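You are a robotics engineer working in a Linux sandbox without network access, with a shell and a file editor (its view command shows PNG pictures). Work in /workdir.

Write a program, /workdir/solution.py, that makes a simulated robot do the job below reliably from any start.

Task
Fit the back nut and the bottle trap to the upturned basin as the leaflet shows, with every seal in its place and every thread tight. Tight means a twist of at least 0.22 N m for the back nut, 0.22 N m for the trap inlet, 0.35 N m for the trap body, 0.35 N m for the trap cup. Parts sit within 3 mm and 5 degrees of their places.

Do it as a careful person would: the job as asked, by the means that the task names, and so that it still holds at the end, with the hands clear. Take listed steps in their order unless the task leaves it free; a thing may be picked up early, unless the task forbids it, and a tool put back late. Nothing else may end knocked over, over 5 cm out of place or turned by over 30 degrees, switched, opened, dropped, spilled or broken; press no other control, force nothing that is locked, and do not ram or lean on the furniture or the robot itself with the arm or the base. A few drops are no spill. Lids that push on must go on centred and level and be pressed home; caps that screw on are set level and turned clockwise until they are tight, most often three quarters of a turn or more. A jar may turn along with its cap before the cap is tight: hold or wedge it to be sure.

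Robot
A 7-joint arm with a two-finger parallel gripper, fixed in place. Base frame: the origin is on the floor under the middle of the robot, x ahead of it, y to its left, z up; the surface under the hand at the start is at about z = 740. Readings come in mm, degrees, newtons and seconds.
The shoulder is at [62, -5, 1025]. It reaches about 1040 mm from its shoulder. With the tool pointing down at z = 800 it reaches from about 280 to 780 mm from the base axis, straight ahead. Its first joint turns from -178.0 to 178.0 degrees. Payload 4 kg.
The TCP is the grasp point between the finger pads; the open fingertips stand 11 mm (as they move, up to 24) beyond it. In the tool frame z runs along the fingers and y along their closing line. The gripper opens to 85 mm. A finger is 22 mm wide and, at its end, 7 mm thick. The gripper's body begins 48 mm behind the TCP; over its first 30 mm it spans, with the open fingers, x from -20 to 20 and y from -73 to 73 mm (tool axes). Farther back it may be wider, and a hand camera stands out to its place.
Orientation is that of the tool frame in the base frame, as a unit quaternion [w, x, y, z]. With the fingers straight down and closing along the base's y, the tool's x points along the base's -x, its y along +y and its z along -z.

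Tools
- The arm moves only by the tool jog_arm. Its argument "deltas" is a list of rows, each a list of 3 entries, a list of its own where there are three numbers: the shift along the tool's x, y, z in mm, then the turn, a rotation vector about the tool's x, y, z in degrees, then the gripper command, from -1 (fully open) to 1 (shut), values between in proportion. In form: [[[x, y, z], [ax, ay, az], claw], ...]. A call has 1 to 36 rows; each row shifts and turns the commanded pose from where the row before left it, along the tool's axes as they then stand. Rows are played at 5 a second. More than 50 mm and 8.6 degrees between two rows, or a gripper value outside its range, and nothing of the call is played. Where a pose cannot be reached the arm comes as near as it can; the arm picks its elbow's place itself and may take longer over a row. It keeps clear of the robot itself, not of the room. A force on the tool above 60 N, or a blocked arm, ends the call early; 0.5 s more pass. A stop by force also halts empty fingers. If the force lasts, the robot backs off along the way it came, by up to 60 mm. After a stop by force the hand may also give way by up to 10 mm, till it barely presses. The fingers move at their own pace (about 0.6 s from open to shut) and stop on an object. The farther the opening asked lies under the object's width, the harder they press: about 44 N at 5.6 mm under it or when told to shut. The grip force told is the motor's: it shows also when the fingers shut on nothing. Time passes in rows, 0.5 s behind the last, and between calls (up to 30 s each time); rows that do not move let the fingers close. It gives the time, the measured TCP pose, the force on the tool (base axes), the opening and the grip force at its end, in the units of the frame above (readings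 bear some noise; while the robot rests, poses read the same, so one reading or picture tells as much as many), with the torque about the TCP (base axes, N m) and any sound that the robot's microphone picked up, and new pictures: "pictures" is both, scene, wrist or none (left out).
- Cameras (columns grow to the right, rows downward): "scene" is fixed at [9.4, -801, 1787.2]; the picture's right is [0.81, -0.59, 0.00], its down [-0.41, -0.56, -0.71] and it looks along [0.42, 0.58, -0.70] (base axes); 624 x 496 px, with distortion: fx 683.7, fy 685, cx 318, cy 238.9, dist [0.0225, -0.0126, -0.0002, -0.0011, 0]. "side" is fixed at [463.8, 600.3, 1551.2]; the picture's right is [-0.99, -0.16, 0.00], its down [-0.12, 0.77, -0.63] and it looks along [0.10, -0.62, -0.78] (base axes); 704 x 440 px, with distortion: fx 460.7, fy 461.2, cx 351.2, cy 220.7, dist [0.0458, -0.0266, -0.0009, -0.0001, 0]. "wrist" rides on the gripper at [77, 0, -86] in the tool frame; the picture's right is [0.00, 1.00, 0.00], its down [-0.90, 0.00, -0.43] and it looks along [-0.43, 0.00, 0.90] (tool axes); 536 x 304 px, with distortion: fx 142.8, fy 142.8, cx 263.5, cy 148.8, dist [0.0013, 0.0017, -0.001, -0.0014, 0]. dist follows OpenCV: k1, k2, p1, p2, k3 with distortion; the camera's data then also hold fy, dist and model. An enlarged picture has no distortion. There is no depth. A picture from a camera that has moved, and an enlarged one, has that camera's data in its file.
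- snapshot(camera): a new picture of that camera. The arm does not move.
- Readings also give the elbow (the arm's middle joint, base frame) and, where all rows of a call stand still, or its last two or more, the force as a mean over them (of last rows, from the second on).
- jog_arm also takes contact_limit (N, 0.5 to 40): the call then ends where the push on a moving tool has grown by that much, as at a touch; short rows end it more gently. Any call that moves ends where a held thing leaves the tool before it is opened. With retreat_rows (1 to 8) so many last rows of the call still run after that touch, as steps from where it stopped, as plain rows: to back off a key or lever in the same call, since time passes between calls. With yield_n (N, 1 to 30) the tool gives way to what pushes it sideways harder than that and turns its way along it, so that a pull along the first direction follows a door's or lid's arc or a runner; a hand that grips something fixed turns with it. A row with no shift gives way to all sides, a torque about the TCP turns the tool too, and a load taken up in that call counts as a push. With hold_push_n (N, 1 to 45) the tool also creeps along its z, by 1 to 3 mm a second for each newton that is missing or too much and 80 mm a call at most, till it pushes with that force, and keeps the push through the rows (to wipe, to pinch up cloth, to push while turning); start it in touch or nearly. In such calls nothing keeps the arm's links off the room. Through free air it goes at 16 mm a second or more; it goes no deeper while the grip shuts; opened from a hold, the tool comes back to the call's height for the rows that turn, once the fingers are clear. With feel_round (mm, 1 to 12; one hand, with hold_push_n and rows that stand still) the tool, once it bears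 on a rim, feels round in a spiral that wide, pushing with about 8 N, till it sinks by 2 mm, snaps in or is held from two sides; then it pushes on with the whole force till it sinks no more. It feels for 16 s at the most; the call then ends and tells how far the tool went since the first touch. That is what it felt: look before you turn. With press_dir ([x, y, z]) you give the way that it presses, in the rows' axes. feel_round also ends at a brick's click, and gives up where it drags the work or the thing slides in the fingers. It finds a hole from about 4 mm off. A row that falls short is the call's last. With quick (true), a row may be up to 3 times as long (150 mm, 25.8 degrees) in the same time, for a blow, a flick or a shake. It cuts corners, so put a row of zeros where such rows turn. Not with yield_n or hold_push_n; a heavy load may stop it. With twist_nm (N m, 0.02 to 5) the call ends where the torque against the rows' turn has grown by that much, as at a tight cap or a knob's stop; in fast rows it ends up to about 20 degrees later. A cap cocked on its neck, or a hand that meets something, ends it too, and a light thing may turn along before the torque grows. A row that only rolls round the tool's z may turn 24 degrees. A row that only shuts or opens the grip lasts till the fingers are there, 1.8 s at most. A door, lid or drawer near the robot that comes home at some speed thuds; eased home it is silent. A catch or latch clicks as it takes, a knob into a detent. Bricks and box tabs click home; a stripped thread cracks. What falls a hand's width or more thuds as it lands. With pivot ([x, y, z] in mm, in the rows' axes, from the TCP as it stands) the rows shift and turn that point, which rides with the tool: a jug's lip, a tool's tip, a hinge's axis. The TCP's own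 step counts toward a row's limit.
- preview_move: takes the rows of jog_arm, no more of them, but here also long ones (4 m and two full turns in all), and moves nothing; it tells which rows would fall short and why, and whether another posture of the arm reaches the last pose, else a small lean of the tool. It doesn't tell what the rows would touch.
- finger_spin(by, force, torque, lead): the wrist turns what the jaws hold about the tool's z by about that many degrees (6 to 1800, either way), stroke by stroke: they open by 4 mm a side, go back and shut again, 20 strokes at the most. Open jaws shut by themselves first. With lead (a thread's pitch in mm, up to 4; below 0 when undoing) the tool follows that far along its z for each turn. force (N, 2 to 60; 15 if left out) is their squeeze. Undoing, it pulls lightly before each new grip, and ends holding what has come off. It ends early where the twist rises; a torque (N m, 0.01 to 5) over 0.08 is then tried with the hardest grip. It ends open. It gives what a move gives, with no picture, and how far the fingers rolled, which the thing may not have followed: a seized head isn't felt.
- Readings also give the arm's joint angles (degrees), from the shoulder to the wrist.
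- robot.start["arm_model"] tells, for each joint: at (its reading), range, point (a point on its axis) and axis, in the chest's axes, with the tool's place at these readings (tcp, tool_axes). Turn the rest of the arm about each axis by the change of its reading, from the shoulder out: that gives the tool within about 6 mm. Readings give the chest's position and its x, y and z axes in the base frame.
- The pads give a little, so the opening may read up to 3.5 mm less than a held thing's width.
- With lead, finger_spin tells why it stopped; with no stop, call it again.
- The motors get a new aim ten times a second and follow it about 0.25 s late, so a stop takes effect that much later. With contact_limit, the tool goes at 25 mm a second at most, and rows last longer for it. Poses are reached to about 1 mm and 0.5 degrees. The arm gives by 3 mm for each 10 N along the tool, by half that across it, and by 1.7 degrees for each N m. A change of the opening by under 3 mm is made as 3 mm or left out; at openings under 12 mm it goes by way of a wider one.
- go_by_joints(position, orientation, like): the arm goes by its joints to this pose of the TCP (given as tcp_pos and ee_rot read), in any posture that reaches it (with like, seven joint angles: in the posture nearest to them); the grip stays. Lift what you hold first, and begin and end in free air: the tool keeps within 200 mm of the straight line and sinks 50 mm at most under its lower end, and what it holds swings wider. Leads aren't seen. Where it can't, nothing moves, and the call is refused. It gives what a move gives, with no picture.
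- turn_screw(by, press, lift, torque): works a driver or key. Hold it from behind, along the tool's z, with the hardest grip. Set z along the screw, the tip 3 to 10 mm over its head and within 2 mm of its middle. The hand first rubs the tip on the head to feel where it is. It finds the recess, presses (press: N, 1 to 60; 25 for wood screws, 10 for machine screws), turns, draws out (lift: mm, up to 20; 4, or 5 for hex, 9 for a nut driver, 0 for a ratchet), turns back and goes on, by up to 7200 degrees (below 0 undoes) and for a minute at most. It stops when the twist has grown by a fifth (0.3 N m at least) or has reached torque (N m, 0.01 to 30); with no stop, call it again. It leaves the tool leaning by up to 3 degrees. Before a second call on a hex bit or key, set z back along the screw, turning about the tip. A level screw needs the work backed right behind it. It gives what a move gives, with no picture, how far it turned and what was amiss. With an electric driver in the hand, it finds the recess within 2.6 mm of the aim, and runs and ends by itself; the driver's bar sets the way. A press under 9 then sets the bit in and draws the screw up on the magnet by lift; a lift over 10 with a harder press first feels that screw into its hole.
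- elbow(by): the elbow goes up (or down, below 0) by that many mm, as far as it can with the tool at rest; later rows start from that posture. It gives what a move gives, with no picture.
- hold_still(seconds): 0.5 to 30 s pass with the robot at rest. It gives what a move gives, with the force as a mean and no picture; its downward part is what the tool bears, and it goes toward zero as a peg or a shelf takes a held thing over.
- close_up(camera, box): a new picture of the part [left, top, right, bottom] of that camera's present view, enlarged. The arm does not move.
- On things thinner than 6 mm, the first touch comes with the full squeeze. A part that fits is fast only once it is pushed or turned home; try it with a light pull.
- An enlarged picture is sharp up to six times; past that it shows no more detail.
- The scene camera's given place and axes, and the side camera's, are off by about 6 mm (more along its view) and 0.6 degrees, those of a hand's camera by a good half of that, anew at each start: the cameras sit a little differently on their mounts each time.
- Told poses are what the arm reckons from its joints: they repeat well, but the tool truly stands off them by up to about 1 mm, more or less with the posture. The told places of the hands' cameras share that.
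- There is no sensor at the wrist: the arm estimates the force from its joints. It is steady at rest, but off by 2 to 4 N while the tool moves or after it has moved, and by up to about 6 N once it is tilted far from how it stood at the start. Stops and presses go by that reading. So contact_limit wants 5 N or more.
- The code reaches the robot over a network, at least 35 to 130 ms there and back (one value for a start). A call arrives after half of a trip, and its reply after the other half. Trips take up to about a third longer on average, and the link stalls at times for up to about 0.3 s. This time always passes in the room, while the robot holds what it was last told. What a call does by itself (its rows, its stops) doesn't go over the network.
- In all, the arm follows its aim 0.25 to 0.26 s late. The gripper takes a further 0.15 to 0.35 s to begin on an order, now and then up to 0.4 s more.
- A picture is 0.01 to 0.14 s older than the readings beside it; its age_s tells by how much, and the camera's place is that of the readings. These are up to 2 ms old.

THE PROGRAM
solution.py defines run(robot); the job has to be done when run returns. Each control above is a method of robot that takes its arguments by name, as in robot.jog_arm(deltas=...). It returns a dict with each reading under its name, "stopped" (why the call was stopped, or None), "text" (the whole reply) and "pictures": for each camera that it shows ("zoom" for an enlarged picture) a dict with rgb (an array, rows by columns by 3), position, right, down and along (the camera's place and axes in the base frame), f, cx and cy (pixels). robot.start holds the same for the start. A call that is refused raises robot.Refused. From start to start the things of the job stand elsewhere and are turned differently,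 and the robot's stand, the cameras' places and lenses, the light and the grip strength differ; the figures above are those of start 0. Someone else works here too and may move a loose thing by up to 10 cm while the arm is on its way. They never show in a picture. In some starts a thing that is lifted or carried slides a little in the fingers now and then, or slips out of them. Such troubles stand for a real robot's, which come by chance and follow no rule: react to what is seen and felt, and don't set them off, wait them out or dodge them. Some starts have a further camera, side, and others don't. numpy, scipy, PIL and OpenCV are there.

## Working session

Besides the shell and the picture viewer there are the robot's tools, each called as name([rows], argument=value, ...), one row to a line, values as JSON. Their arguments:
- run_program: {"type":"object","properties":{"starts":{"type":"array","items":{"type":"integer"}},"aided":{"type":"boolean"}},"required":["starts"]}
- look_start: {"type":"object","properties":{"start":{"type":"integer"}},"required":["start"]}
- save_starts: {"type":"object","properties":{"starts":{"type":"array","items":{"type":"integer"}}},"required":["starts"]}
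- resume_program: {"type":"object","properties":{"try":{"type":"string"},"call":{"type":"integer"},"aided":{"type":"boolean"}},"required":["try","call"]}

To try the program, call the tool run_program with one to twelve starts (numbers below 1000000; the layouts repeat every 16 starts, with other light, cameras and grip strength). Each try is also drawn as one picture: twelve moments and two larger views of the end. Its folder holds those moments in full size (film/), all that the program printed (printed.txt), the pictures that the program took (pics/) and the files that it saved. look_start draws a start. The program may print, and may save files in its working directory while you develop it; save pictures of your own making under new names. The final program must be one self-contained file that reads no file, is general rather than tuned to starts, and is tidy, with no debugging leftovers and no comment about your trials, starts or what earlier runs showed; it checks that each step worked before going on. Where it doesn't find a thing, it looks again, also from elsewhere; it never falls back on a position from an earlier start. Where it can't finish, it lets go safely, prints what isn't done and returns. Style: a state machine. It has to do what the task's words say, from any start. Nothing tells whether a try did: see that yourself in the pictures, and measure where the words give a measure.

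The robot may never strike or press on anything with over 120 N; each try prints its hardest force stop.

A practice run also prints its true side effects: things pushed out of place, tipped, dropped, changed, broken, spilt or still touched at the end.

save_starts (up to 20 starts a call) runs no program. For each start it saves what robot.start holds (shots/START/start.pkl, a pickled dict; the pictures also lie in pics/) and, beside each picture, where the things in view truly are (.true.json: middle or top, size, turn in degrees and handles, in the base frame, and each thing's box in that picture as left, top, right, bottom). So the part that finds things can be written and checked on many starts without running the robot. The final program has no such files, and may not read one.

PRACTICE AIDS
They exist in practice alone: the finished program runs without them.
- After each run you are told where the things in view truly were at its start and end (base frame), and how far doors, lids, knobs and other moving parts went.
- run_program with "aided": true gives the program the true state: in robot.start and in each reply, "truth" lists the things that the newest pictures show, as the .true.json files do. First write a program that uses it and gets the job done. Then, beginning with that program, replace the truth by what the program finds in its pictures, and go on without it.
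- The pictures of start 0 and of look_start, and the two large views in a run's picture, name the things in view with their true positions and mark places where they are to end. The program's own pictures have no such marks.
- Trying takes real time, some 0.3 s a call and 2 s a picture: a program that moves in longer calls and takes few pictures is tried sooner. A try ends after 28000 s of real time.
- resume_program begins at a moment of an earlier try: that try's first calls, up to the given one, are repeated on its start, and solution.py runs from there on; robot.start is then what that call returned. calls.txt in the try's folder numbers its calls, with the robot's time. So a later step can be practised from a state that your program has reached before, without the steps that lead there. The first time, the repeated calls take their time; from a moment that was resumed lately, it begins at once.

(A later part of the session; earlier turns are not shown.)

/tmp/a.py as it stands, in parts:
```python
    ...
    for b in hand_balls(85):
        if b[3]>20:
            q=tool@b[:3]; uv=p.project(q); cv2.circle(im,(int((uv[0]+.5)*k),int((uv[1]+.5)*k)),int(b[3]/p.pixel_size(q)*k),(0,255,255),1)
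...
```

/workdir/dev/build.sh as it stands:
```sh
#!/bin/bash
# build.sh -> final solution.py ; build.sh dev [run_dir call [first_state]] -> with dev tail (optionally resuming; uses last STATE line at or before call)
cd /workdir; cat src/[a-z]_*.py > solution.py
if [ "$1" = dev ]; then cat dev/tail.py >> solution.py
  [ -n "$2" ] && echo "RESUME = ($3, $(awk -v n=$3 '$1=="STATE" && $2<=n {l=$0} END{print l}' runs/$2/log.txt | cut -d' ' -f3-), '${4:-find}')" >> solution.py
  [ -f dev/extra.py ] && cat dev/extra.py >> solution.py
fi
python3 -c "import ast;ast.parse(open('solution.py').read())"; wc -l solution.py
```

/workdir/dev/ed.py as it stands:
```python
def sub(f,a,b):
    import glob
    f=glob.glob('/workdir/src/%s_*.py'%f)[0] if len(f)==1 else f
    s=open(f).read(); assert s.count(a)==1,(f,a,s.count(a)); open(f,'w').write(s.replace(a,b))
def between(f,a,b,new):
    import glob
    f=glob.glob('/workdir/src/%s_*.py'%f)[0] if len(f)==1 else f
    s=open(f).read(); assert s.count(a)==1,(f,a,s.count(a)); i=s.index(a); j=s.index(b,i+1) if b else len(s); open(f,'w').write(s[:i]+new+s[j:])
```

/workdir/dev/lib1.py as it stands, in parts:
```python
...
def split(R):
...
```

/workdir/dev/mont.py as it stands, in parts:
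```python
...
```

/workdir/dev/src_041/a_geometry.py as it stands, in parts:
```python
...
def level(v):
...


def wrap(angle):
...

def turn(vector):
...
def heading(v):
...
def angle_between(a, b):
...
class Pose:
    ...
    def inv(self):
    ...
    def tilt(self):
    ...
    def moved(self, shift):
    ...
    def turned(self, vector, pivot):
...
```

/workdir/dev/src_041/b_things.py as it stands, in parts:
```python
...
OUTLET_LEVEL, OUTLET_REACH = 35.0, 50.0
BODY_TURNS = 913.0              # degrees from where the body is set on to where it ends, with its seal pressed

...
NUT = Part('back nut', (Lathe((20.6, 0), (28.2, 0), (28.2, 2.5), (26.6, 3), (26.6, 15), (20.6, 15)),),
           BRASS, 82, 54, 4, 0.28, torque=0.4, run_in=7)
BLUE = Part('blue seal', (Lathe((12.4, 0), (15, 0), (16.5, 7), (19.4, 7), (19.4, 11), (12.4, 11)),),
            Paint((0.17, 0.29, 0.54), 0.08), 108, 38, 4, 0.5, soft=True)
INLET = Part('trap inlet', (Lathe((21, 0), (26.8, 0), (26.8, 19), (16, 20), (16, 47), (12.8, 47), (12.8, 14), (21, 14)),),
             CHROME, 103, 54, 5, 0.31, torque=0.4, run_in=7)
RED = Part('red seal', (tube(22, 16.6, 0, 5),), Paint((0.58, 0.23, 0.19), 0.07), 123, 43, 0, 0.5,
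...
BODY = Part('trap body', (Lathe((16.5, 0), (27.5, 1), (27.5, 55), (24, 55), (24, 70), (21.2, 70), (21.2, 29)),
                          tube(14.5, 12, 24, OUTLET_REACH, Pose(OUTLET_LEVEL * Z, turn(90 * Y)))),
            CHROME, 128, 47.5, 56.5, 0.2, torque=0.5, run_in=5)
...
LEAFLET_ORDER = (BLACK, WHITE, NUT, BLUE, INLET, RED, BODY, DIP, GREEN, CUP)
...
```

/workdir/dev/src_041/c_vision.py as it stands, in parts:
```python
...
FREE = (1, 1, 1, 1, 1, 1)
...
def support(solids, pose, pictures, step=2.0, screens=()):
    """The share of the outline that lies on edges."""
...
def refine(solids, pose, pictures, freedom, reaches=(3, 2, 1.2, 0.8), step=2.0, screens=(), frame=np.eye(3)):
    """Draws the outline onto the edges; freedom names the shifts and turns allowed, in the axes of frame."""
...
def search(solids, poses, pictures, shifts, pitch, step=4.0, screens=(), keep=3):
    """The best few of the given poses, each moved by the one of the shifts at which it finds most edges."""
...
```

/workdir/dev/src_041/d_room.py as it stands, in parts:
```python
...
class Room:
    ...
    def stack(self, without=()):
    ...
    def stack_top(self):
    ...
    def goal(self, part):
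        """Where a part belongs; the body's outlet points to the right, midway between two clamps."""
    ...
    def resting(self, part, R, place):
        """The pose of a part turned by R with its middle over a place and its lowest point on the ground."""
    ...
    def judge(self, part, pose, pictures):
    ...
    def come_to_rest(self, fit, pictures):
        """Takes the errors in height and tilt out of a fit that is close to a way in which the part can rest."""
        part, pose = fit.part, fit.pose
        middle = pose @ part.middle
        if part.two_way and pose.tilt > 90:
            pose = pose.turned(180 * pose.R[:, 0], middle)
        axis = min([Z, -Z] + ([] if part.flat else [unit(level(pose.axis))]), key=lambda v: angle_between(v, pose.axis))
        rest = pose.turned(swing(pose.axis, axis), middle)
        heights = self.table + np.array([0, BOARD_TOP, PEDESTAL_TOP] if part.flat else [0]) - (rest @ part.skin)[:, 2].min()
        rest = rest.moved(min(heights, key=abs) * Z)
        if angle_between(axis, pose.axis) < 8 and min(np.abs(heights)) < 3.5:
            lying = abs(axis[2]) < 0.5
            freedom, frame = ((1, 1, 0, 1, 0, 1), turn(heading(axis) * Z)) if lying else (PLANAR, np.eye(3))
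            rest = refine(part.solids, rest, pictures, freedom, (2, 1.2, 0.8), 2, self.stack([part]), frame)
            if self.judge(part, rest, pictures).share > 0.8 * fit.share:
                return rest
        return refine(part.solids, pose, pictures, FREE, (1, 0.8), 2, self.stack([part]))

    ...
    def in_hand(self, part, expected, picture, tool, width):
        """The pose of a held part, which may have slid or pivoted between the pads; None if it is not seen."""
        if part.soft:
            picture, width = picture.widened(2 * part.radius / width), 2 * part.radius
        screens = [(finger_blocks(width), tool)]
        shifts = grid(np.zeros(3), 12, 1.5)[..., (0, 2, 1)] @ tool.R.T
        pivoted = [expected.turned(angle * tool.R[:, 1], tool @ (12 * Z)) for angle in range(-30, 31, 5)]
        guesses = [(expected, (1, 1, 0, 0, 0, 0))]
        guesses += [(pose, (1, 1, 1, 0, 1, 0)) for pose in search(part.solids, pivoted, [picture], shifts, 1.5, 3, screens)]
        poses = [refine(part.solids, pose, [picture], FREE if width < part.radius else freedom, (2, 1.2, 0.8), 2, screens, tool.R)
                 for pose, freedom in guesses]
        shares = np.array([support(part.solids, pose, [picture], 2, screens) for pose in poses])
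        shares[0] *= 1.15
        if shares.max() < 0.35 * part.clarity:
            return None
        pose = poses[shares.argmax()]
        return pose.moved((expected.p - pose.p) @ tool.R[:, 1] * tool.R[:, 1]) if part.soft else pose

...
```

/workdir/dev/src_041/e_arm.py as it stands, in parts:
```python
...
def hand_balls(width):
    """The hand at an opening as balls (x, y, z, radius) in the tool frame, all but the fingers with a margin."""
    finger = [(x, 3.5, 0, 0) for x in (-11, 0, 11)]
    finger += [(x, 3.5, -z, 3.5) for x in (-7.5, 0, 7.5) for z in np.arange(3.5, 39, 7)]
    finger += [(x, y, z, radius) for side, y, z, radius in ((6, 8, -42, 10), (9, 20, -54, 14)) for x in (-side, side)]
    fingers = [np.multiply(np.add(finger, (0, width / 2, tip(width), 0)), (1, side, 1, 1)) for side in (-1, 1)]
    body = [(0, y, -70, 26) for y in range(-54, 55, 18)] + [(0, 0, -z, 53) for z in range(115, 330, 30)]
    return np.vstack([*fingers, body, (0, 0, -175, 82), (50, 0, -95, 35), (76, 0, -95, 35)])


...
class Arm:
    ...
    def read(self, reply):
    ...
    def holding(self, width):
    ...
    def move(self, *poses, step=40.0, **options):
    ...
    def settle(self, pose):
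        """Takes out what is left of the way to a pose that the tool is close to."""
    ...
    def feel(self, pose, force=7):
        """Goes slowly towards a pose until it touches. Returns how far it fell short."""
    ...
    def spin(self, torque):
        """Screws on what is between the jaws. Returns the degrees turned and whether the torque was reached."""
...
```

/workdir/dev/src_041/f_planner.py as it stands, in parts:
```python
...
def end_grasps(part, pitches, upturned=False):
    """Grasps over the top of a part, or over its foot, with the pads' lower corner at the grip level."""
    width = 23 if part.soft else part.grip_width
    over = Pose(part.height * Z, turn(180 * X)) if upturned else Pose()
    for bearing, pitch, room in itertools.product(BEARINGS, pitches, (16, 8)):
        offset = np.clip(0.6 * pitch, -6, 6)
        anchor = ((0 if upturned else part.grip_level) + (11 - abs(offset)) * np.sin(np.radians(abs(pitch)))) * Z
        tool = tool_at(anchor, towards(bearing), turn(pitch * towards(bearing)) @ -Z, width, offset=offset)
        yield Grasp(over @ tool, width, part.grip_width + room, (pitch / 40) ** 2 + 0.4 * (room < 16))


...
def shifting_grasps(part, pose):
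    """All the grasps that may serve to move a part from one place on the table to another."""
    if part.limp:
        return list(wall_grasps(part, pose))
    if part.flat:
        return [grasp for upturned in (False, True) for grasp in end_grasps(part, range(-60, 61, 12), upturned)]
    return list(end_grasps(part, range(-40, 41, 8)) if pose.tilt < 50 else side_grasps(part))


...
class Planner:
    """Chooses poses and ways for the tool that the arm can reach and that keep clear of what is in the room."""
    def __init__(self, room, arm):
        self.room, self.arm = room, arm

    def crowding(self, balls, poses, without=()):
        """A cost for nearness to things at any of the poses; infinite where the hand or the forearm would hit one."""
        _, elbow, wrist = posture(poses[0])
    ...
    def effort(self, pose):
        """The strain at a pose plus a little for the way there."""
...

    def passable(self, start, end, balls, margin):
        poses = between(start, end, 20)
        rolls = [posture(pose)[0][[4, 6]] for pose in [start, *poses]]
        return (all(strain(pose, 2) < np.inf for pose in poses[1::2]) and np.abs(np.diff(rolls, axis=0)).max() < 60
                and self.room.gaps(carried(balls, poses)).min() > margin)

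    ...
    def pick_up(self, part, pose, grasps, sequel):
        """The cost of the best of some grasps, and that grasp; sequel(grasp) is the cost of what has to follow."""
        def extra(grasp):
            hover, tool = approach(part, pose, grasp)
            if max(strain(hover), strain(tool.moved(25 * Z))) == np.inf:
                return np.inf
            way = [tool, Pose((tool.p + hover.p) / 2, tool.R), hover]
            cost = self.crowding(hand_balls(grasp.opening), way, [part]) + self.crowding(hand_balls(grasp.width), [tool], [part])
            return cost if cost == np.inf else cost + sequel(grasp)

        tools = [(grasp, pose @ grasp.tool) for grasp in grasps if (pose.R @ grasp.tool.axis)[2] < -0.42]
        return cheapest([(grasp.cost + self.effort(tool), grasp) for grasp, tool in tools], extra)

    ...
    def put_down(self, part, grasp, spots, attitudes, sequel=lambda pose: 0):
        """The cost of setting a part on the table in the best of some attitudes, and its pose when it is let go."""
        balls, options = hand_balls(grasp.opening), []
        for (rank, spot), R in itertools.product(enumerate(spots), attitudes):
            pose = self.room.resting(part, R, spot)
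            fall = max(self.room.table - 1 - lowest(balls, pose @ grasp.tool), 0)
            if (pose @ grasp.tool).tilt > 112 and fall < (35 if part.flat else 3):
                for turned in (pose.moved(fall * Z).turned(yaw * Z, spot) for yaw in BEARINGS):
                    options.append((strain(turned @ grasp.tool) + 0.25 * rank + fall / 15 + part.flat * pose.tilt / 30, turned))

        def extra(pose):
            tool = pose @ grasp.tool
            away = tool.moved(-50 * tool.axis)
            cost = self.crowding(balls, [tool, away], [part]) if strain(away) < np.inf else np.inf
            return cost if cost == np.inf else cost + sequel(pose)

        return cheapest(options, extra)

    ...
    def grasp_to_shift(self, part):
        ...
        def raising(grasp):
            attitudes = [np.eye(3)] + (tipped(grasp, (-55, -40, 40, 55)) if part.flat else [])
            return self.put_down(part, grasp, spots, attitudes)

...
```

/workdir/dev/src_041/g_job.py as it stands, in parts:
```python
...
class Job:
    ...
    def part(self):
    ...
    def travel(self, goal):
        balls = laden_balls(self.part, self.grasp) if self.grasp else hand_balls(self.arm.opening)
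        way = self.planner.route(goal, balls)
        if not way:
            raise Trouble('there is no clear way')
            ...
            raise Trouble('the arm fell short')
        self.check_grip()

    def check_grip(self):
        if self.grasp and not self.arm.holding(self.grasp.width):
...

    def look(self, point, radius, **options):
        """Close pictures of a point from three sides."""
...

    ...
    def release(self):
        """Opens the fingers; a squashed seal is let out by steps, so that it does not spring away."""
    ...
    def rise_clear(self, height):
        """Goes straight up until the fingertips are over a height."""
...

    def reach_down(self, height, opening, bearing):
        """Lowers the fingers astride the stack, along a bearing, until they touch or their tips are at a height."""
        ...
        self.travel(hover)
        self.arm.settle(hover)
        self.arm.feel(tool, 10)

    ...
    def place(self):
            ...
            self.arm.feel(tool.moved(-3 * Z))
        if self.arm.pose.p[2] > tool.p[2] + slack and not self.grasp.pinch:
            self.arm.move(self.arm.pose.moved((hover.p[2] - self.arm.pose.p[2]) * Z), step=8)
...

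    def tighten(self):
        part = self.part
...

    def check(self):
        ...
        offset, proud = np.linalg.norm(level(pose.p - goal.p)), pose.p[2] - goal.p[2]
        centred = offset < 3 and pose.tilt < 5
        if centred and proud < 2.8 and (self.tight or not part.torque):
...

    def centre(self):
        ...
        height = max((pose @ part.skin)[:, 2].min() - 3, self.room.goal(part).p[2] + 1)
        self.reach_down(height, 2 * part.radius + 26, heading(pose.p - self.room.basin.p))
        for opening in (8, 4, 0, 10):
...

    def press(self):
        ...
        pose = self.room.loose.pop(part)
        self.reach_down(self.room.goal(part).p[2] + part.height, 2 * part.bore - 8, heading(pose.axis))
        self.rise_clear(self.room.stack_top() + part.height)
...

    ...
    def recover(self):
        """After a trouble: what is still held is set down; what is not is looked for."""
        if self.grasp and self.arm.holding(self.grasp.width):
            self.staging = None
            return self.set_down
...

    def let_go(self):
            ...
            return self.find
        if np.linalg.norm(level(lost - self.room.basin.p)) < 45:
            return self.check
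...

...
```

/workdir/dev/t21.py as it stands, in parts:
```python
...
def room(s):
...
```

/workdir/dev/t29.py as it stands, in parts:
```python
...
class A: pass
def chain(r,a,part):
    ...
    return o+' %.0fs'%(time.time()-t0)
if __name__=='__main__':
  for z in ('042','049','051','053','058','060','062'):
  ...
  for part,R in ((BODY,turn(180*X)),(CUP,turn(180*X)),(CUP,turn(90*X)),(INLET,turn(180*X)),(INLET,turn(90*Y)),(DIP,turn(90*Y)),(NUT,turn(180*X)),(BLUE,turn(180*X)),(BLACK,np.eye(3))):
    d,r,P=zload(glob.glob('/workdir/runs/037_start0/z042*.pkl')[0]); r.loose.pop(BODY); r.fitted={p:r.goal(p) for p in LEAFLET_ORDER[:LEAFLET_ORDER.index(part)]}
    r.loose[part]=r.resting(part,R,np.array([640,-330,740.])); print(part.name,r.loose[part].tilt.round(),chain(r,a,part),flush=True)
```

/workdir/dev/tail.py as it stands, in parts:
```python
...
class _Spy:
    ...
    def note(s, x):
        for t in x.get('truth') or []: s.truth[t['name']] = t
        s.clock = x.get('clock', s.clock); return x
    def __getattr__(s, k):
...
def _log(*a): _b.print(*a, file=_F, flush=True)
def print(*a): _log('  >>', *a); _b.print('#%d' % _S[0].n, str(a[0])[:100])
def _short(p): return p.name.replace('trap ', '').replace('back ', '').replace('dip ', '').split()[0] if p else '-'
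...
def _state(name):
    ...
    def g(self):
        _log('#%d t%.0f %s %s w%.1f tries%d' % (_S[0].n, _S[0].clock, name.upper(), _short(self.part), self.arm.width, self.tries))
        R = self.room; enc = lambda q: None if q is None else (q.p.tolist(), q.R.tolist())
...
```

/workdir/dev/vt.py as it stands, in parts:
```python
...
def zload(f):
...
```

View /workdir/pics/v.png

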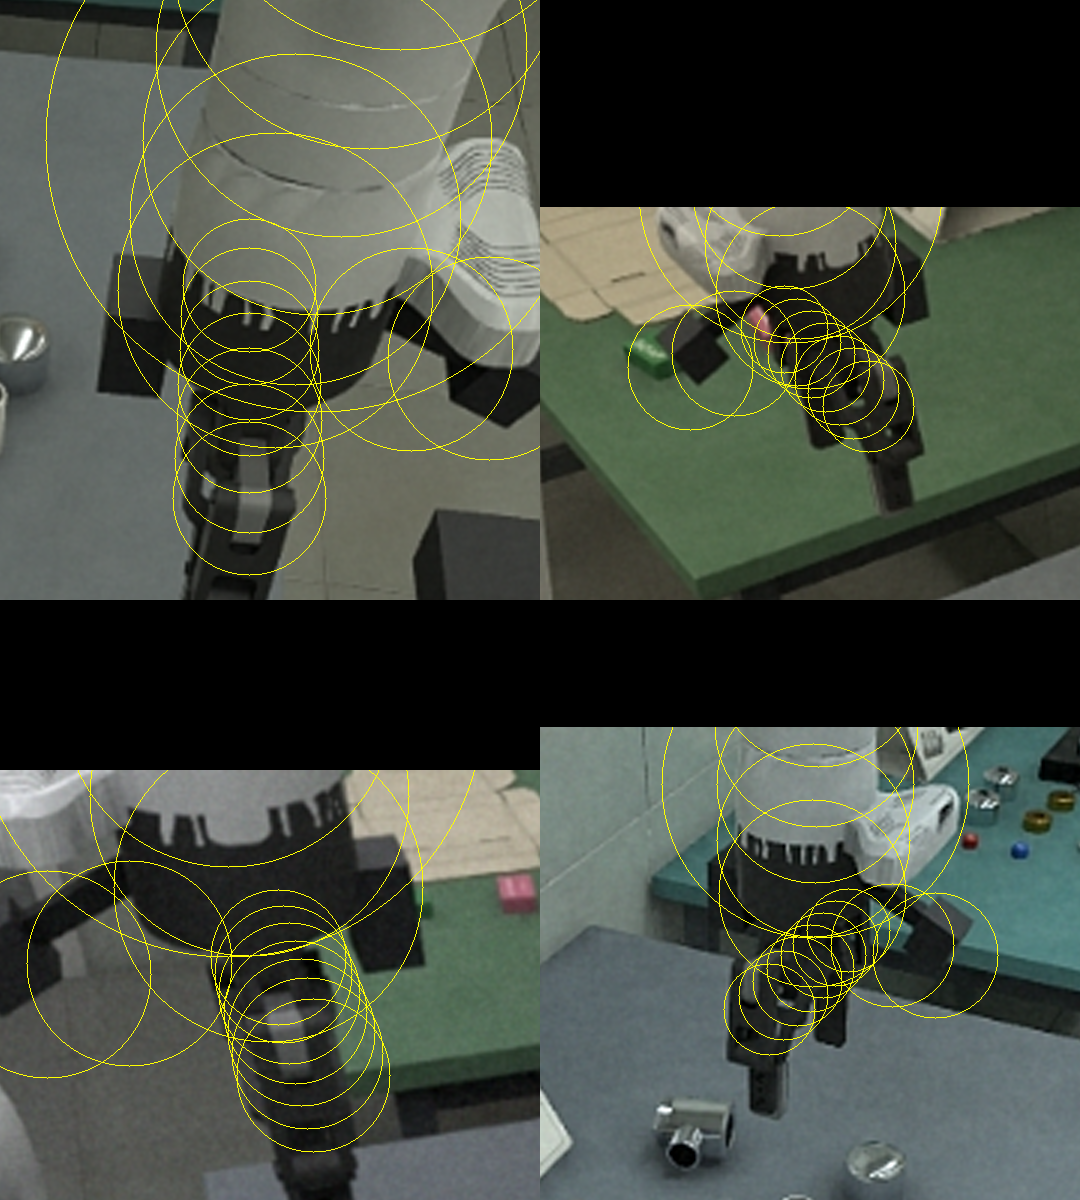

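```bash
cd /workdir && cat > /tmp/e.py <<'E'
exec(open('/workdir/dev/ed.py').read())
sub('e',"""    return np.vstack([*fingers, body, (0, 0, -175, 82), (50, 0, -95, 35), (76, 0, -95, 35)])""",
"""    housings = [(-44, 0, -98, 30), (50, 0, -95, 35), (76, 0, -95, 35)] + [(54, y, -146, 36) for y in (-26, 0, 26)]
    return np.vstack([*fingers, body, housings])""")
E
python3 /tmp/e.py; sed -i 's/if b\[3\]>20:/if b[3]>27 and b[2]>-180:/; s/(5,.scene.),(7,.side.)/(7,"side"),(11,"side"),(13,"side"),(2,"side"),(4,"side")/; s/(0,.scene.),//' /tmp/a.py; python3 /tmp/a.py
```

```text
(no output)
```

View /workdir/pics/v.png

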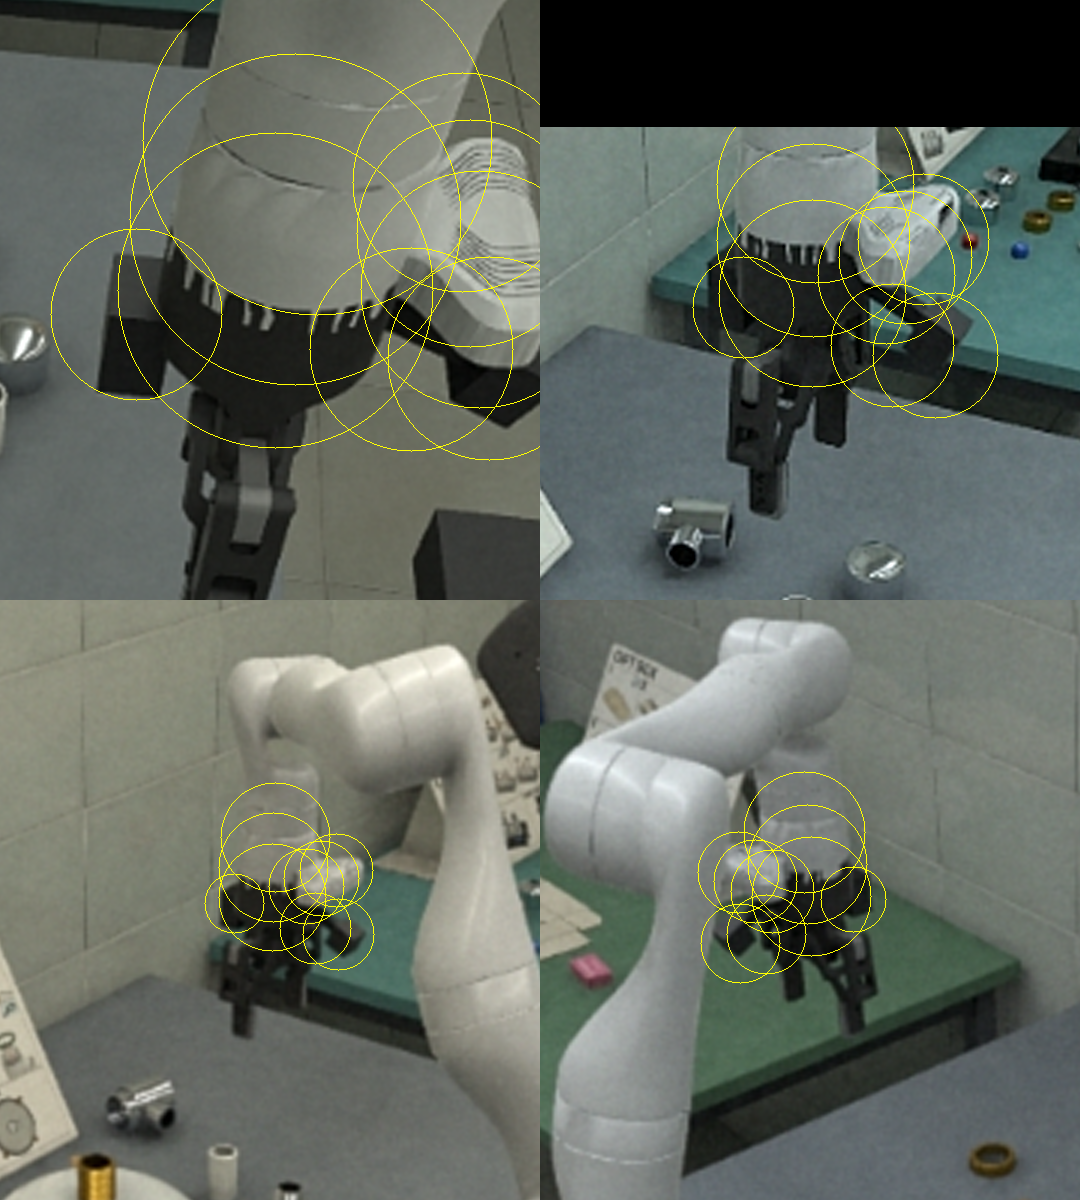

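```bash
cd /workdir && cat > /tmp/e.py <<'E'
exec(open('/workdir/dev/ed.py').read())
sub('e',"(-44, 0, -98, 30)","(-42, 0, -95, 31)")
# in hand
between('d',"        guesses = [(expected, (1, 1, 0, 0, 0, 0))]","        return pose.moved((expected.p","""        slid = search(part.solids, [expected], [picture], shifts, 1.5, 3, screens)[0]
        guesses = [(expected, (1, 1, 0, 0, 0, 0)), (slid, (1, 1, 1, 0, 0, 0))]
        guesses += [(pose, (1, 1, 1, 0, 1, 0)) for pose in search(part.solids, pivoted, [picture], shifts, 1.5, 3, screens)]
        poses = [refine(part.solids, pose, [picture], FREE if width < part.radius else freedom, (2, 1.2, 0.8), 2, screens, tool.R)
                 for pose, freedom in guesses]
        shares = np.array([support(part.solids, pose, [picture], 2, screens) for pose in poses])
        if shares.max() < 0.35 * part.clarity:
            return None
        pose = poses[np.argmax(shares * (1.45, 1.25, 1, 1, 1))]
""")
# yaw scan
sub('d',"""            rest = refine(part.solids, rest, pictures, freedom, (2, 1.2, 0.8), 2, self.stack([part]), frame)
""","""            starts = [rest.turned(yaw * Z, middle) for yaw in (range(-18, 19, 3) if part is BODY and not lying else (0,))]
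            rests = [refine(part.solids, start, pictures, freedom, (2, 1.2, 0.8), 2, self.stack([part]), frame) for start in starts]
            rest = max(rests, key=lambda pose: support(part.solids, pose, pictures))
""")
E
python3 /tmp/e.py; cat > /tmp/a.py <<'E'
exec(open('/workdir/dev/vt.py').read())
for f in sorted(glob.glob('/workdir/runs/0[34]*/z*rec_body.pkl')):
    d,r,P=zload(f); t=d['truth']['trap body']
    if d['pose'] is None or d['pose'].tilt>20: continue
    t0=time.time(); q=r.come_to_rest(r.judge(BODY,d['pose'],P),P); e=lambda q:'%+.0f %s'%(wrap(heading(q.R[:,0])-t['yaw']),(q@BODY.middle+11.3*q.R[:,0]-t['centre']).round(1))
    print(f[14:-13],e(d['pose']),'->',e(q),'%.0fs'%(time.time()-t0))
E
python3 /tmp/a.py
```

```text
032_start7/z044 -1 [-0.3  0.1 -0.3] -> -1 [-0.2  0.2 -0.3] 6s
037_start0/z064 +1 [-0.7 -0.9 -0.2] -> +2 [-0.8 -1.  -0.2] 6s
037_start1/z041 +1 [ 1.4  0.9 -0.3] -> +1 [ 1.4  0.9 -0.3] 6s
037_start13/z041 +2 [ 0.4 -0.2  0. ] -> +2 [ 0.3 -0.2  0. ] 6s
041_start10/z039 +1 [-0.7 -0.8 -0.1] -> -2 [-0.2 -0.2 -0.1] 6s
041_start12/z044 -9 [ 1.9  2.4 -0.1] -> -0 [ 0.9  1.  -0.1] 6s
041_start12/z046 +5 [ 0.4 -0.3 -0.1] -> +1 [ 0.7  0.4 -0.1] 6s
041_start2/z054 -9 [0.5 2.1 0.1] -> +0 [-0.4  0.6  0.1] 6s
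041_start3/z042 +2 [ 0.5 -0.1 -0. ] -> -1 [ 0.  -0.5 -0. ] 5s
041_start4/z041 +3 [ 2.4  0.  -0.9] -> -0 [ 2.8  0.5 -0.9] 5s
041_start9/z042 -11 [ 0.5  2.3 -0.1] -> +1 [ 1.5 -0.  -0.1] 6s
```

```bash
cd /workdir && grep -h " cal " runs/041*/log.txt | awk 'NR%2==0'; cat > /tmp/e.py <<'E'
exec(open('/workdir/dev/ed.py').read())
sub('b',"BODY_TURNS = 913.0 ","BODY_TURNS = 915.0 ")
sub('b',"BRASS, 82, 54, 4, 0.28, torque=0.4,","BRASS, 82, 54, 4, 0.28, torque=0.5,")
sub('b',"CHROME, 103, 54, 5, 0.31, torque=0.4,","CHROME, 103, 54, 5, 0.31, torque=0.5,")
# failed grasps
sub('f',"""        self.room, self.arm = room, arm

""","""        self.room, self.arm = room, arm
        self.failed = []

""")
sub('f',"""    def passable(self""","""    def doubt(self, pose):
        \"\"\"A cost for each grasp like this one that has not worked.\"\"\"
        return 2.0 * sum(np.linalg.norm(pose.p - other.p) < 25 and angle_between(pose.axis, other.axis) < 25
                         and abs(pose.R[:, 1] @ other.R[:, 1]) > 0.85 for other in self.failed)

    def passable(self""")
sub('f',"grasp.cost + self.effort(tool), grasp)","grasp.cost + self.effort(tool) + self.doubt(tool), grasp)")
sub('g',"""        self.arm.settle(hover)
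        if self.arm.feel(tool.moved(-Z if""","""        self.planner.failed.append(tool)
        self.arm.settle(hover)
        if self.arm.feel(tool.moved(-Z if""")
sub('g',"""        self.check_grip()
        return self.set_down if self.staging""","""        self.check_grip()
        self.planner.failed.pop()
        return self.set_down if self.staging""")
# press
sub('g',"def reach_down(self, height, opening, bearing):","def reach_down(self, height, opening, bearing, force):")
sub('g',"self.arm.feel(tool, 10)","self.arm.feel(tool, force)")
sub('g',"heading(pose.p - self.room.basin.p))","heading(pose.p - self.room.basin.p), 8)")
sub('g',"2 * part.bore - 8, heading(pose.axis))","2 * part.bore - 8, heading(pose.axis), 24)")
sub('g',"centred = offset < 3 and pose.tilt < 5","centred = offset < 3 and pose.tilt < (10 if proud < 1 else 5)")
# place / recover
between('g',"        if self.arm.pose.p[2] > tool.p[2] + slack and not self.grasp.pinch:","    def tighten","""        short = self.arm.pose.p[2] > tool.p[2] + slack
        if short and not self.grasp.pinch and not self.on_the_stack():
            self.arm.move(self.arm.pose.moved((hover.p[2] - self.arm.pose.p[2]) * Z), step=8)
            self.tries += 1
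            return self.carry if self.tries % 3 else self.recover
        self.release()
        if part.torque and not short:
            return self.tighten
        self.rise_clear(self.room.stack_top() + part.height)
        return self.check

""")
sub('g',"""    def look(self, point""","""    def on_the_stack(self):
        \"\"\"Whether the held part is so far down on the stack that it cannot fall off.\"\"\"
        foot = self.arm.pose @ self.grasp.tool.inv.p
        return np.linalg.norm(level(foot - self.room.basin.p)) < 12 and foot[2] < self.room.stack_top() - 6

    def look(self, point""")
sub('g',"if self.grasp and self.arm.holding(self.grasp.width):\n            self.staging","if self.grasp and self.arm.holding(self.grasp.width) and not self.on_the_stack():\n            self.staging")
sub('g',"self.room.basin.p)) < 45:","self.room.basin.p)) < 100:")
# flipping
sub('f',"end_grasps(part, range(-60, 61, 12), upturned)","end_grasps(part, (-55, -44, -30, -15, 0, 15, 30, 44, 55), upturned)")
sub('f',"(-55, -40, 40, 55)","(-65, -55, -40, 40, 55, 65)")
sub('f',".tilt > 112 and",".tilt > 103 and")
E
python3 /tmp/e.py; cat > /tmp/a.py <<'E'
exec(open('/workdir/dev/t29.py').read().split("if __name__")[0])
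for part,R in ((NUT,turn(180*X)),(BLUE,turn(180*X))):
    d,r,P=zload(glob.glob('/workdir/runs/037_start0/z042*.pkl')[0]); r.loose.pop(BODY); r.fitted={p:r.goal(p) for p in LEAFLET_ORDER[:LEAFLET_ORDER.index(part)]}; a=A(); a.pose=d['tool']
    r.loose[part]=q=r.resting(part,R,np.array([640,-330,740.])); pl=Planner(r,a)
    for pitch in (-55,-44,-30,30,44,55):
        G=list(end_grasps(part,(pitch,),True)); c,g=pl.pick_up(part,q,G,lambda g:0); t=q@G[0].tool; B=hand_balls(G[0].opening); z=(t@B[:,:3])[:,2]-B[:,3]-r.table
        print(part.name,pitch,'camera z%.2f'%t.R[2,0],c,z.min(),B[z.argmin()])
    print(part.name,r.loose[part].tilt.round(),chain(r,a,part),flush=True)
E
python3 /tmp/a.py
```

```text
    cal 7 [ 617.3 -100.   854.6] [ 2.9 -0.6 -7.7] [-0.2 -0.2  0. ] 0.15
    cal 7 [618.7 -99.3 854.6] [0.6 1.2 7.3] [-0.   0.1  0.4] 0.14
    cal 7 [617.3 -48.9 854.8] [-2.6  2.  -5. ] [0.2 0.3 0.1] 0.29
    cal 7 [618.3 -50.3 854.7] [-0.6 -1.7  1.2] [0.2 0.  0.1] 0.06
    cal 7 [ 619.2 -148.8  853.8] [ 2.1  0.3 -1.8] [ 0.3 -0.4 -0.2] 0.15
    cal 7 [718.8 -99.6 854.6] [ 1.   0.1 -2.7] [-0.1 -0.4 -0. ] 0.18
back nut -55 camera z-0.82 inf -31.83988317391345 [ 76.   0. -95.  35.]
back nut -44 camera z-0.69 inf -5.4415293173984765 [ 11.   -38.5   16.45   0.  ]
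back nut -30 camera z-0.50 inf -2.5154174372904663 [ 11.   -38.5   16.45   0.  ]
back nut 30 camera z0.50 inf -2.5154174372904663 [-11.   -38.5   16.45   0.  ]
back nut 44 camera z0.69 inf -5.4415293173984765 [-11.   -38.5   16.45   0.  ]
back nut 55 camera z0.82 inf -7.5219540697517004 [-11.   -38.5   16.45   0.  ]
back nut 180.0  NOWAY 42s
blue seal -55 camera z-0.82 inf -29.59569161342654 [ 76.   0. -95.  35.]
blue seal -44 camera z-0.69 inf -5.521390980453248 [ 11.   -30.5   20.48   0.  ]
blue seal -30 camera z-0.50 inf -2.611564249911339 [ 11.   -30.5   20.48   0.  ]
blue seal 30 camera z0.50 inf -2.611564249911339 [-11.   -30.5   20.48   0.  ]
blue seal 44 camera z0.69 inf -5.521390980453248 [-11.   -30.5   20.48   0.  ]
blue seal 55 camera z0.82 inf -7.58563297098101 [-11.   -30.5   20.48   0.  ]
blue seal 180.0  NOWAY 43s
```

```bash
cd /workdir && python3 - <<'E'
exec(open('/workdir/dev/ed.py').read())
sub('f',"offset = np.clip(0.6 * pitch, -6, 6)","offset = np.clip(-0.6 * pitch, -6, 6)")
E
python3 /tmp/a.py
```

```text
back nut -55 camera z-0.82 inf -22.01005864244553 [ 76.   0. -95.  35.]
back nut -44 camera z-0.69 3.4245425891638375 2.8943711281094693 [ 11.   -38.5   16.45   0.  ]
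back nut -30 camera z-0.50 1.8480855555525024 3.4845825627095337 [ 11.   -38.5   16.45   0.  ]
back nut 30 camera z0.50 1.9145949659179111 3.4845825627095337 [-11.   -38.5   16.45   0.  ]
back nut 44 camera z0.69 4.029061043621454 2.8943711281094693 [-11.   -38.5   16.45   0.  ]
back nut 55 camera z0.82 5.861810798043959 2.3078704617162202 [-11.   -38.5   16.45   0.  ]
back nut 180.0  [w54 l44 -> t65 l71 z7] fit 1s
blue seal -55 camera z-0.82 inf -19.765867081958618 [ 76.   0. -95.  35.]
blue seal -44 camera z-0.69 3.4187723204713762 2.814509465054698 [ 11.   -30.5   20.48   0.  ]
blue seal -30 camera z-0.50 1.8440433707611954 3.388435750088661 [ 11.   -30.5   20.48   0.  ]
blue seal 30 camera z0.50 1.9068472352799692 3.388435750088661 [-11.   -30.5   20.48   0.  ]
blue seal 44 camera z0.69 4.021330349576149 2.814509465054698 [-11.   -30.5   20.48   0.  ]
blue seal 55 camera z0.82 5.852362262690827 2.244191560486911 [-11.   -30.5   20.48   0.  ]
blue seal 180.0  [w23 l44 -> t65 l71 z18] fit 1s
```

```bash
cd /workdir && python3 - <<'E'
exec(open('/workdir/dev/ed.py').read())
sub('/workdir/dev/tail.py',"s.clock = x.get('clock', s.clock); return x","s.clock = x.get('clock', s.clock); s.gf = x.get('grip_force', 0); return x")
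sub('/workdir/dev/tail.py',"w%.1f tries%d' % (_S[0].n, _S[0].clock, name.upper(), _short(self.part), self.arm.width, self.tries))","w%.1f tries%d g%.0f' % (_S[0].n, _S[0].clock, name.upper(), _short(self.part), self.arm.width, self.tries, _S[0].gf))")
sub('/workdir/dev/tail.py',"def print(*a): _log('  >>', *a); _b.print('#%d' % _S[0].n, str(a[0])[:100])","def print(*a): _log('  >>', *a); str(a[0]).startswith(('Not done', 'The trap')) and _b.print(a[0])")
E
dev/build.sh dev
```

```text
1710 solution.py
```

run_program(starts=[5,6,8,11,14,15], aided=true)

```text
start 5: the program ran to its end; ended at 1375 s after 571 calls; force stops 0; side effects: none; picture: runs/043_start5/film.png
truly, at the start (base frame, mm): thick black washer middle [549.0, 108.0, 764.0], turned -79.0 degrees; white washer middle [619.0, 223.0, 762.0], turned -79.0 degrees; blue seal middle [407.0, -152.0, 745.0], turned 56.0 degrees; red seal middle [530.0, 206.0, 762.0], turned -79.0 degrees; dip tube middle [495.0, -434.0, 770.0], turned -2.0 degrees; green seal middle [726.0, 142.0, 762.0], turned -79.0 degrees; back nut middle [624.0, 140.0, 759.0], turned 64.0 degrees; trap inlet middle [616.0, -578.0, 763.0], turned -140.0 degrees; trap body middle [506.0, -336.0, 767.0], turned -70.0 degrees; trap cup middle [687.0, -339.0, 764.0], turned 147.0 degrees
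truly, at the end (base frame, mm): thick black washer middle [618.0, -151.0, 814.0], turned -106.0 degrees; white washer middle [618.0, -150.0, 820.0], turned -80.0 degrees; blue seal middle [619.0, -149.0, 853.0], turned 60.0 degrees; red seal middle [618.0, -150.0, 865.0], turned -106.0 degrees; dip tube middle [618.0, -150.0, 927.0], turned -7.0 degrees; green seal middle [618.0, -150.0, 925.0], turned -116.0 degrees; back nut middle [618.0, -150.0, 829.0], turned 31.0 degrees; trap inlet middle [618.0, -150.0, 866.0], turned -143.0 degrees; trap body middle [617.0, -161.0, 903.0], turned -93.0 degrees; trap cup middle [618.0, -150.0, 951.0], turned -44.0 degrees
The trap is fitted.
calls 571 clock 1375 cpu 286

start 6: the program ran to its end; ended at 1492 s after 628 calls; force stops 0; side effects: none; picture: runs/043_start6/film.png
truly, at the start (base frame, mm): thick black washer middle [533.0, 189.0, 764.0], turned -83.0 degrees; white washer middle [610.0, 300.0, 762.0], turned -83.0 degrees; blue seal middle [659.0, 114.0, 745.0], turned 171.0 degrees; red seal middle [521.0, 288.0, 762.0], turned -83.0 degrees; dip tube middle [672.0, -233.0, 770.0], turned -178.0 degrees; green seal middle [712.0, 212.0, 762.0], turned -83.0 degrees; back nut middle [587.0, 108.0, 747.0], turned 179.0 degrees; trap inlet middle [617.0, -505.0, 763.0], turned -179.0 degrees; trap body middle [528.0, -372.0, 767.0], turned -171.0 degrees; trap cup middle [904.0, -280.0, 764.0], turned -36.0 degrees; seal board middle [616.0, 250.0, 751.0], turned -83.0 degrees
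truly, at the end (base frame, mm): thick black washer middle [719.0, -50.0, 814.0], turned -97.0 degrees; white washer middle [718.0, -50.0, 820.0], turned -127.0 degrees; blue seal middle [718.0, -49.0, 853.0], turned 30.0 degrees; red seal middle [718.0, -50.0, 865.0], turned -153.0 degrees; dip tube middle [719.0, -49.0, 927.0], turned -170.0 degrees; green seal middle [718.0, -50.0, 925.0], turned -108.0 degrees; back nut middle [718.0, -50.0, 829.0], turned 164.0 degrees; trap inlet middle [718.0, -50.0, 866.0], turned 177.0 degrees; trap body middle [717.0, -61.0, 903.0], turned -93.0 degrees; trap cup middle [718.0, -50.0, 951.0], turned -170.0 degrees
The trap is fitted.
calls 628 clock 1492 cpu 296

start 8: the program ran to its end; ended at 1506 s after 621 calls; force stops 0; side effects: none; picture: runs/043_start8/film.png
truly, at the start (base frame, mm): thick black washer middle [511.0, 161.0, 764.0], turned -79.0 degrees; white washer middle [580.0, 276.0, 762.0], turned -79.0 degrees; blue seal middle [479.0, 73.0, 745.0], turned -32.0 degrees; red seal middle [492.0, 259.0, 762.0], turned -79.0 degrees; dip tube middle [674.0, -319.0, 770.0], turned -59.0 degrees; green seal middle [688.0, 195.0, 762.0], turned -79.0 degrees; back nut middle [613.0, 420.0, 747.0], turned 38.0 degrees; trap inlet middle [622.0, -230.0, 763.0], turned 82.0 degrees; trap body middle [541.0, -322.0, 767.0], turned 86.0 degrees; trap cup middle [752.0, -390.0, 764.0], turned 84.0 degrees
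truly, at the end (base frame, mm): thick black washer middle [668.0, 0.0, 814.0], turned -71.0 degrees; white washer middle [668.0, 0.0, 820.0], turned -80.0 degrees; blue seal middle [669.0, 0.0, 853.0], turned -30.0 degrees; red seal middle [668.0, 0.0, 865.0], turned -72.0 degrees; dip tube middle [668.0, 0.0, 927.0], turned -61.0 degrees; green seal middle [668.0, 0.0, 925.0], turned -82.0 degrees; back nut middle [668.0, 0.0, 829.0], turned 29.0 degrees; trap inlet middle [668.0, 0.0, 866.0], turned 94.0 degrees; trap body middle [668.0, -11.0, 903.0], turned -91.0 degrees; trap cup middle [668.0, 0.0, 951.0], turned -105.0 degrees; seal board middle [592.0, 223.0, 751.0], turned -80.0 degrees
The trap is fitted.
calls 621 clock 1506 cpu 319

start 11: the program ran to its end; ended at 1710 s after 774 calls; force stops 0; side effects: none; picture: runs/043_start11/film.png
truly, at the start (base frame, mm): thick black washer middle [550.0, 119.0, 764.0], turned -95.0 degrees; white washer middle [648.0, 210.0, 762.0], turned -95.0 degrees; blue seal middle [412.0, 14.0, 745.0], turned -29.0 degrees; red seal middle [559.0, 218.0, 762.0], turned -95.0 degrees; dip tube middle [581.0, -334.0, 770.0], turned -115.0 degrees; green seal middle [729.0, 103.0, 762.0], turned -95.0 degrees; back nut middle [427.0, 178.0, 747.0], turned -154.0 degrees; trap inlet middle [490.0, -332.0, 763.0], turned -39.0 degrees; trap body middle [752.0, -414.0, 767.0], turned 168.0 degrees; trap cup middle [440.0, -64.0, 764.0], turned 2.0 degrees
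truly, at the end (base frame, mm): thick black washer middle [617.0, -150.0, 814.0], turned -95.0 degrees; white washer middle [619.0, -150.0, 820.0], turned -95.0 degrees; blue seal middle [618.0, -151.0, 853.0], turned -39.0 degrees; red seal middle [618.0, -149.0, 865.0], turned -109.0 degrees; dip tube middle [618.0, -149.0, 927.0], turned -120.0 degrees; green seal middle [619.0, -150.0, 925.0], turned -107.0 degrees; back nut middle [618.0, -150.0, 829.0], turned -148.0 degrees; trap inlet middle [618.0, -150.0, 866.0], turned -40.0 degrees; trap body middle [618.0, -161.0, 903.0], turned -89.0 degrees; trap cup middle [618.0, -150.0, 951.0], turned 172.0 degrees
The trap is fitted.
calls 774 clock 1710 cpu 321

start 14: the program ran to its end; ended at 1670 s after 725 calls; force stops 0; side effects: none; picture: runs/043_start14/film.png
truly, at the start (base frame, mm): thick black washer middle [557.0, 134.0, 764.0], turned -82.0 degrees; white washer middle [633.0, 245.0, 762.0], turned -82.0 degrees; blue seal middle [350.0, 174.0, 745.0], turned -127.0 degrees; red seal middle [544.0, 233.0, 762.0], turned -82.0 degrees; dip tube middle [362.0, -179.0, 770.0], turned 69.0 degrees; green seal middle [736.0, 159.0, 762.0], turned -82.0 degrees; back nut middle [744.0, 332.0, 747.0], turned -22.0 degrees; trap inlet middle [470.0, -407.0, 763.0], turned 1.0 degrees; trap body middle [670.0, -461.0, 767.0], turned 174.0 degrees; trap cup middle [679.0, -341.0, 764.0], turned -164.0 degrees
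truly, at the end (base frame, mm): thick black washer middle [617.0, -100.0, 814.0], turned -83.0 degrees; white washer middle [618.0, -100.0, 820.0], turned -78.0 degrees; blue seal middle [618.0, -100.0, 853.0], turned 159.0 degrees; red seal middle [618.0, -100.0, 865.0], turned -93.0 degrees; dip tube middle [618.0, -100.0, 927.0], turned 69.0 degrees; green seal middle [618.0, -100.0, 925.0], turned -82.0 degrees; back nut middle [618.0, -100.0, 829.0], turned -72.0 degrees; trap inlet middle [618.0, -100.0, 866.0], turned 23.0 degrees; trap body middle [618.0, -111.0, 903.0], turned -90.0 degrees; trap cup middle [618.0, -100.0, 951.0], turned -14.0 degrees
The trap is fitted.
calls 725 clock 1670 cpu 299

start 15: the program ran to its end; ended at 1477 s after 635 calls; force stops 0; side effects: none; picture: runs/043_start15/film.png
truly, at the start (base frame, mm): thick black washer middle [614.0, 200.0, 764.0], turned -88.0 degrees; white washer middle [701.0, 303.0, 762.0], turned -88.0 degrees; blue seal middle [529.0, 130.0, 745.0], turned -118.0 degrees; red seal middle [611.0, 300.0, 762.0], turned -88.0 degrees; dip tube middle [750.0, -193.0, 770.0], turned 76.0 degrees; green seal middle [794.0, 206.0, 762.0], turned -88.0 degrees; back nut middle [666.0, 411.0, 747.0], turned -74.0 degrees; trap inlet middle [658.0, -192.0, 763.0], turned 81.0 degrees; trap body middle [524.0, -140.0, 767.0], turned -18.0 degrees; trap cup middle [630.0, -313.0, 764.0], turned -94.0 degrees
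truly, at the end (base frame, mm): thick black washer middle [718.0, 1.0, 814.0], turned -89.0 degrees; white washer middle [718.0, 1.0, 820.0], turned -89.0 degrees; blue seal middle [718.0, 1.0, 853.0], turned -120.0 degrees; red seal middle [718.0, 1.0, 865.0], turned -87.0 degrees; dip tube middle [718.0, 0.0, 927.0], turned 103.0 degrees; green seal middle [718.0, 0.0, 925.0], turned -38.0 degrees; back nut middle [718.0, 0.0, 829.0], turned -74.0 degrees; trap inlet middle [718.0, 0.0, 866.0], turned 93.0 degrees; trap body middle [718.0, -11.0, 903.0], turned -89.0 degrees; trap cup middle [718.0, 0.0, 951.0], turned 77.0 degrees
The trap is fitted.
calls 635 clock 1477 cpu 271
```

```bash
cd /workdir && python3 dev/an.py 043 && python3 dev/turns.py 043; grep -h "CARRY cup" runs/043*/log.txt
```

```text
== 043_start11

 black#0 BEGIN SURVEY CALIBRATE SEARCH f p {the fingers do not hold it} RECOVER LET_GO f p {the fingers do not hold it} RECOVER LET_GO f p {the fingers do not hold it} RECOVER LET_GO f p {the fingers do not hold it} RECOVER LET_GO f p c pl k 
 white#187 f p c pl k 
 nut#221 f p c pl T 930 135! k 
 blue#262 f p {the fingers do not hold it} RECOVER LET_GO f p c pl k 
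 inlet#316 f p c pl T 920 143! k 
 red#357 f u f p c pl k 
 body#407 f (z047 rec err[0.9, -2.4, 0.6] t90/90) p sd f (z049 rec err[1.5, -2.3, 0.8] t90/90) p (z050 con err[1.4, -2.6, 0.8] t90/90) sd f p c pl T 840 70! k yaw-84/-85 
 tube#490 f p c pl k 
 green#522 f u f u f u f u f u f u f u f u f u f p c pl k PRESS {stopped in row 3: the held thing left the tool; the commande} RECOVER LET_GO f SURVEY SEARCH k 
 cup#735 f p c pl T 886! k 
 -#773 FINISH {>> The trap is fitted.}
== 043_start14

 black#0 BEGIN SURVEY CALIBRATE SEARCH (z010 rec err[0.6, 0.1, -3.8] t178/0) f p {the fingers do not hold it} RECOVER LET_GO f p c pl FEELROUND k 
 white#143 f p c pl k 
 nut#174 f p c pl T 940 134! k 
 blue#216 f p c pl k PRESS k CENTRE k PRESS k CENTRE k PRESS k 
 inlet#332 f p c pl T 860 218! k 
 red#374 f u f p c pl k PRESS k 
 body#437 f p sd f p c pl T 850 71! k yaw-85/-87 
 tube#498 f p c pl k 
 green#532 f u f p c pl k PRESS k 
 cup#594 f (z061 rec err[0.6, 0.0, -3.1] t179/0) p (z062 con err[0.1, -1.7, -3.1] t179/0) sd f p sd f (z065 rec err[0.1, -0.3, -3.5] t178/0) p (z066 con err[-0.5, -1.7, -3.5] t178/0) sd f p sd f p c pl T 871! k 
 -#724 FINISH {>> The trap is fitted.}
== 043_start15

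 black#0 BEGIN SURVEY CALIBRATE SEARCH f p c pl k 
 white#124 f p c (z018 slid[1.3, -0.3, -3.4]) pl k 
 nut#157 f p c pl T 910 143! k 
 blue#197 f p c pl k 
 inlet#235 f p c pl T 850 219! k 
 red#274 f u f p c pl k PRESS k 
 body#338 f p sd f p c pl T 830 94! k yaw-85/-86 
 tube#401 f p c pl k 
 green#435 f u f u f u f u f p c pl k PRESS k PRESS k PRESS k PRESS k 
 cup#593 f p c pl T 850 41! k 
 -#634 FINISH {>> The trap is fitted.}
== 043_start5

 black#0 BEGIN SURVEY CALIBRATE SEARCH f p c (z014 slid[0.6, -0.2, -4.7]) pl k 
 white#125 f p c pl k 
 nut#159 f p c pl T 960 113! k (z023 on_ err[-0.2, 0.5, -2.5] t3/0) 
 blue#201 f p c pl k 
 inlet#239 f p c pl T 880 193! k 
 red#281 f u f p c pl k 
 body#332 f p sd f p c pl T 896! k yaw-84/-85 
 tube#390 f p c (z045 slid[0.4, -1.0, -4.2]) pl k 
 green#424 f u f u f u f p c pl k PRESS {stopped in row 3: the held thing left the tool; the commande} RECOVER LET_GO f SURVEY SEARCH k 
 cup#531 f p c pl T 892! k 
 -#570 FINISH {>> The trap is fitted.}
== 043_start6

 black#0 BEGIN SURVEY CALIBRATE SEARCH f p c pl FEELROUND k 
 white#128 f p c pl k 
 nut#159 f p c pl T 950 113! k 
 blue#199 f p c pl k p sd f p c pl k 
 inlet#294 f p c pl T 850 244! k 
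 red#336 f u f p c pl k 
 body#382 f p sd f p c pl T 891! k yaw-85/-87 
 tube#444 f p c pl k 
 green#473 f u f p c pl k CENTRE k PRESS k PRESS k 
 cup#567 f p sd f p c pl T 840 70! k 
 -#627 FINISH {>> The trap is fitted.}
== 043_start8

 black#0 BEGIN SURVEY CALIBRATE SEARCH f p {the fingers do not hold it} RECOVER LET_GO f p c pl k 
 white#143 f p c pl k 
 nut#177 f p (z023 con err[-57.4, 33.3, 0.6] t0/0) {it is no longer where it was seen} RECOVER LET_GO f (z024 none) SURVEY SEARCH f p c pl T 940 135! k 
 blue#253 f p c pl k 
 inlet#291 f p c pl T 860 252! k 
 red#326 f u f p c pl k PRESS k 
 body#392 f p sd f p sd f p c pl T 830 98! k yaw-87/-89 
 tube#470 f p c pl k 
 green#504 f u f p c pl k PRESS {stopped in row 3: the held thing left the tool; the commande} RECOVER LET_GO f SURVEY SEARCH k 
 cup#579 f p c (z066 slid[-4.5, -0.3, 6.9]) pl T 860 41! k 
 -#620 FINISH {>> The trap is fitted.}
043_start11  nut -1 inlet +2 body +12 cup +10 final body yaw -89
043_start14  nut +3 inlet +6 body +13 cup +8 final body yaw -90
043_start15  nut +0 inlet +3 body +12 cup +10 final body yaw -89
043_start5  nut +3 inlet +4 body +11 cup +12 final body yaw -93
043_start6  nut +1 inlet +4 body +13 cup +15 final body yaw -93
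043_start8  nut +1 inlet +3 body +13 cup +8 final body yaw -91
#750 t1597 CARRY cup w57.8 tries0 g30
#698 t1556 CARRY cup w57.5 tries4 g44
#608 t1350 CARRY cup w57.6 tries0 g44
#545 t1263 CARRY cup w57.5 tries0 g35
#605 t1370 CARRY cup w57.6 tries1 g41
#594 t1376 CARRY cup w57.7 tries0 g35
```

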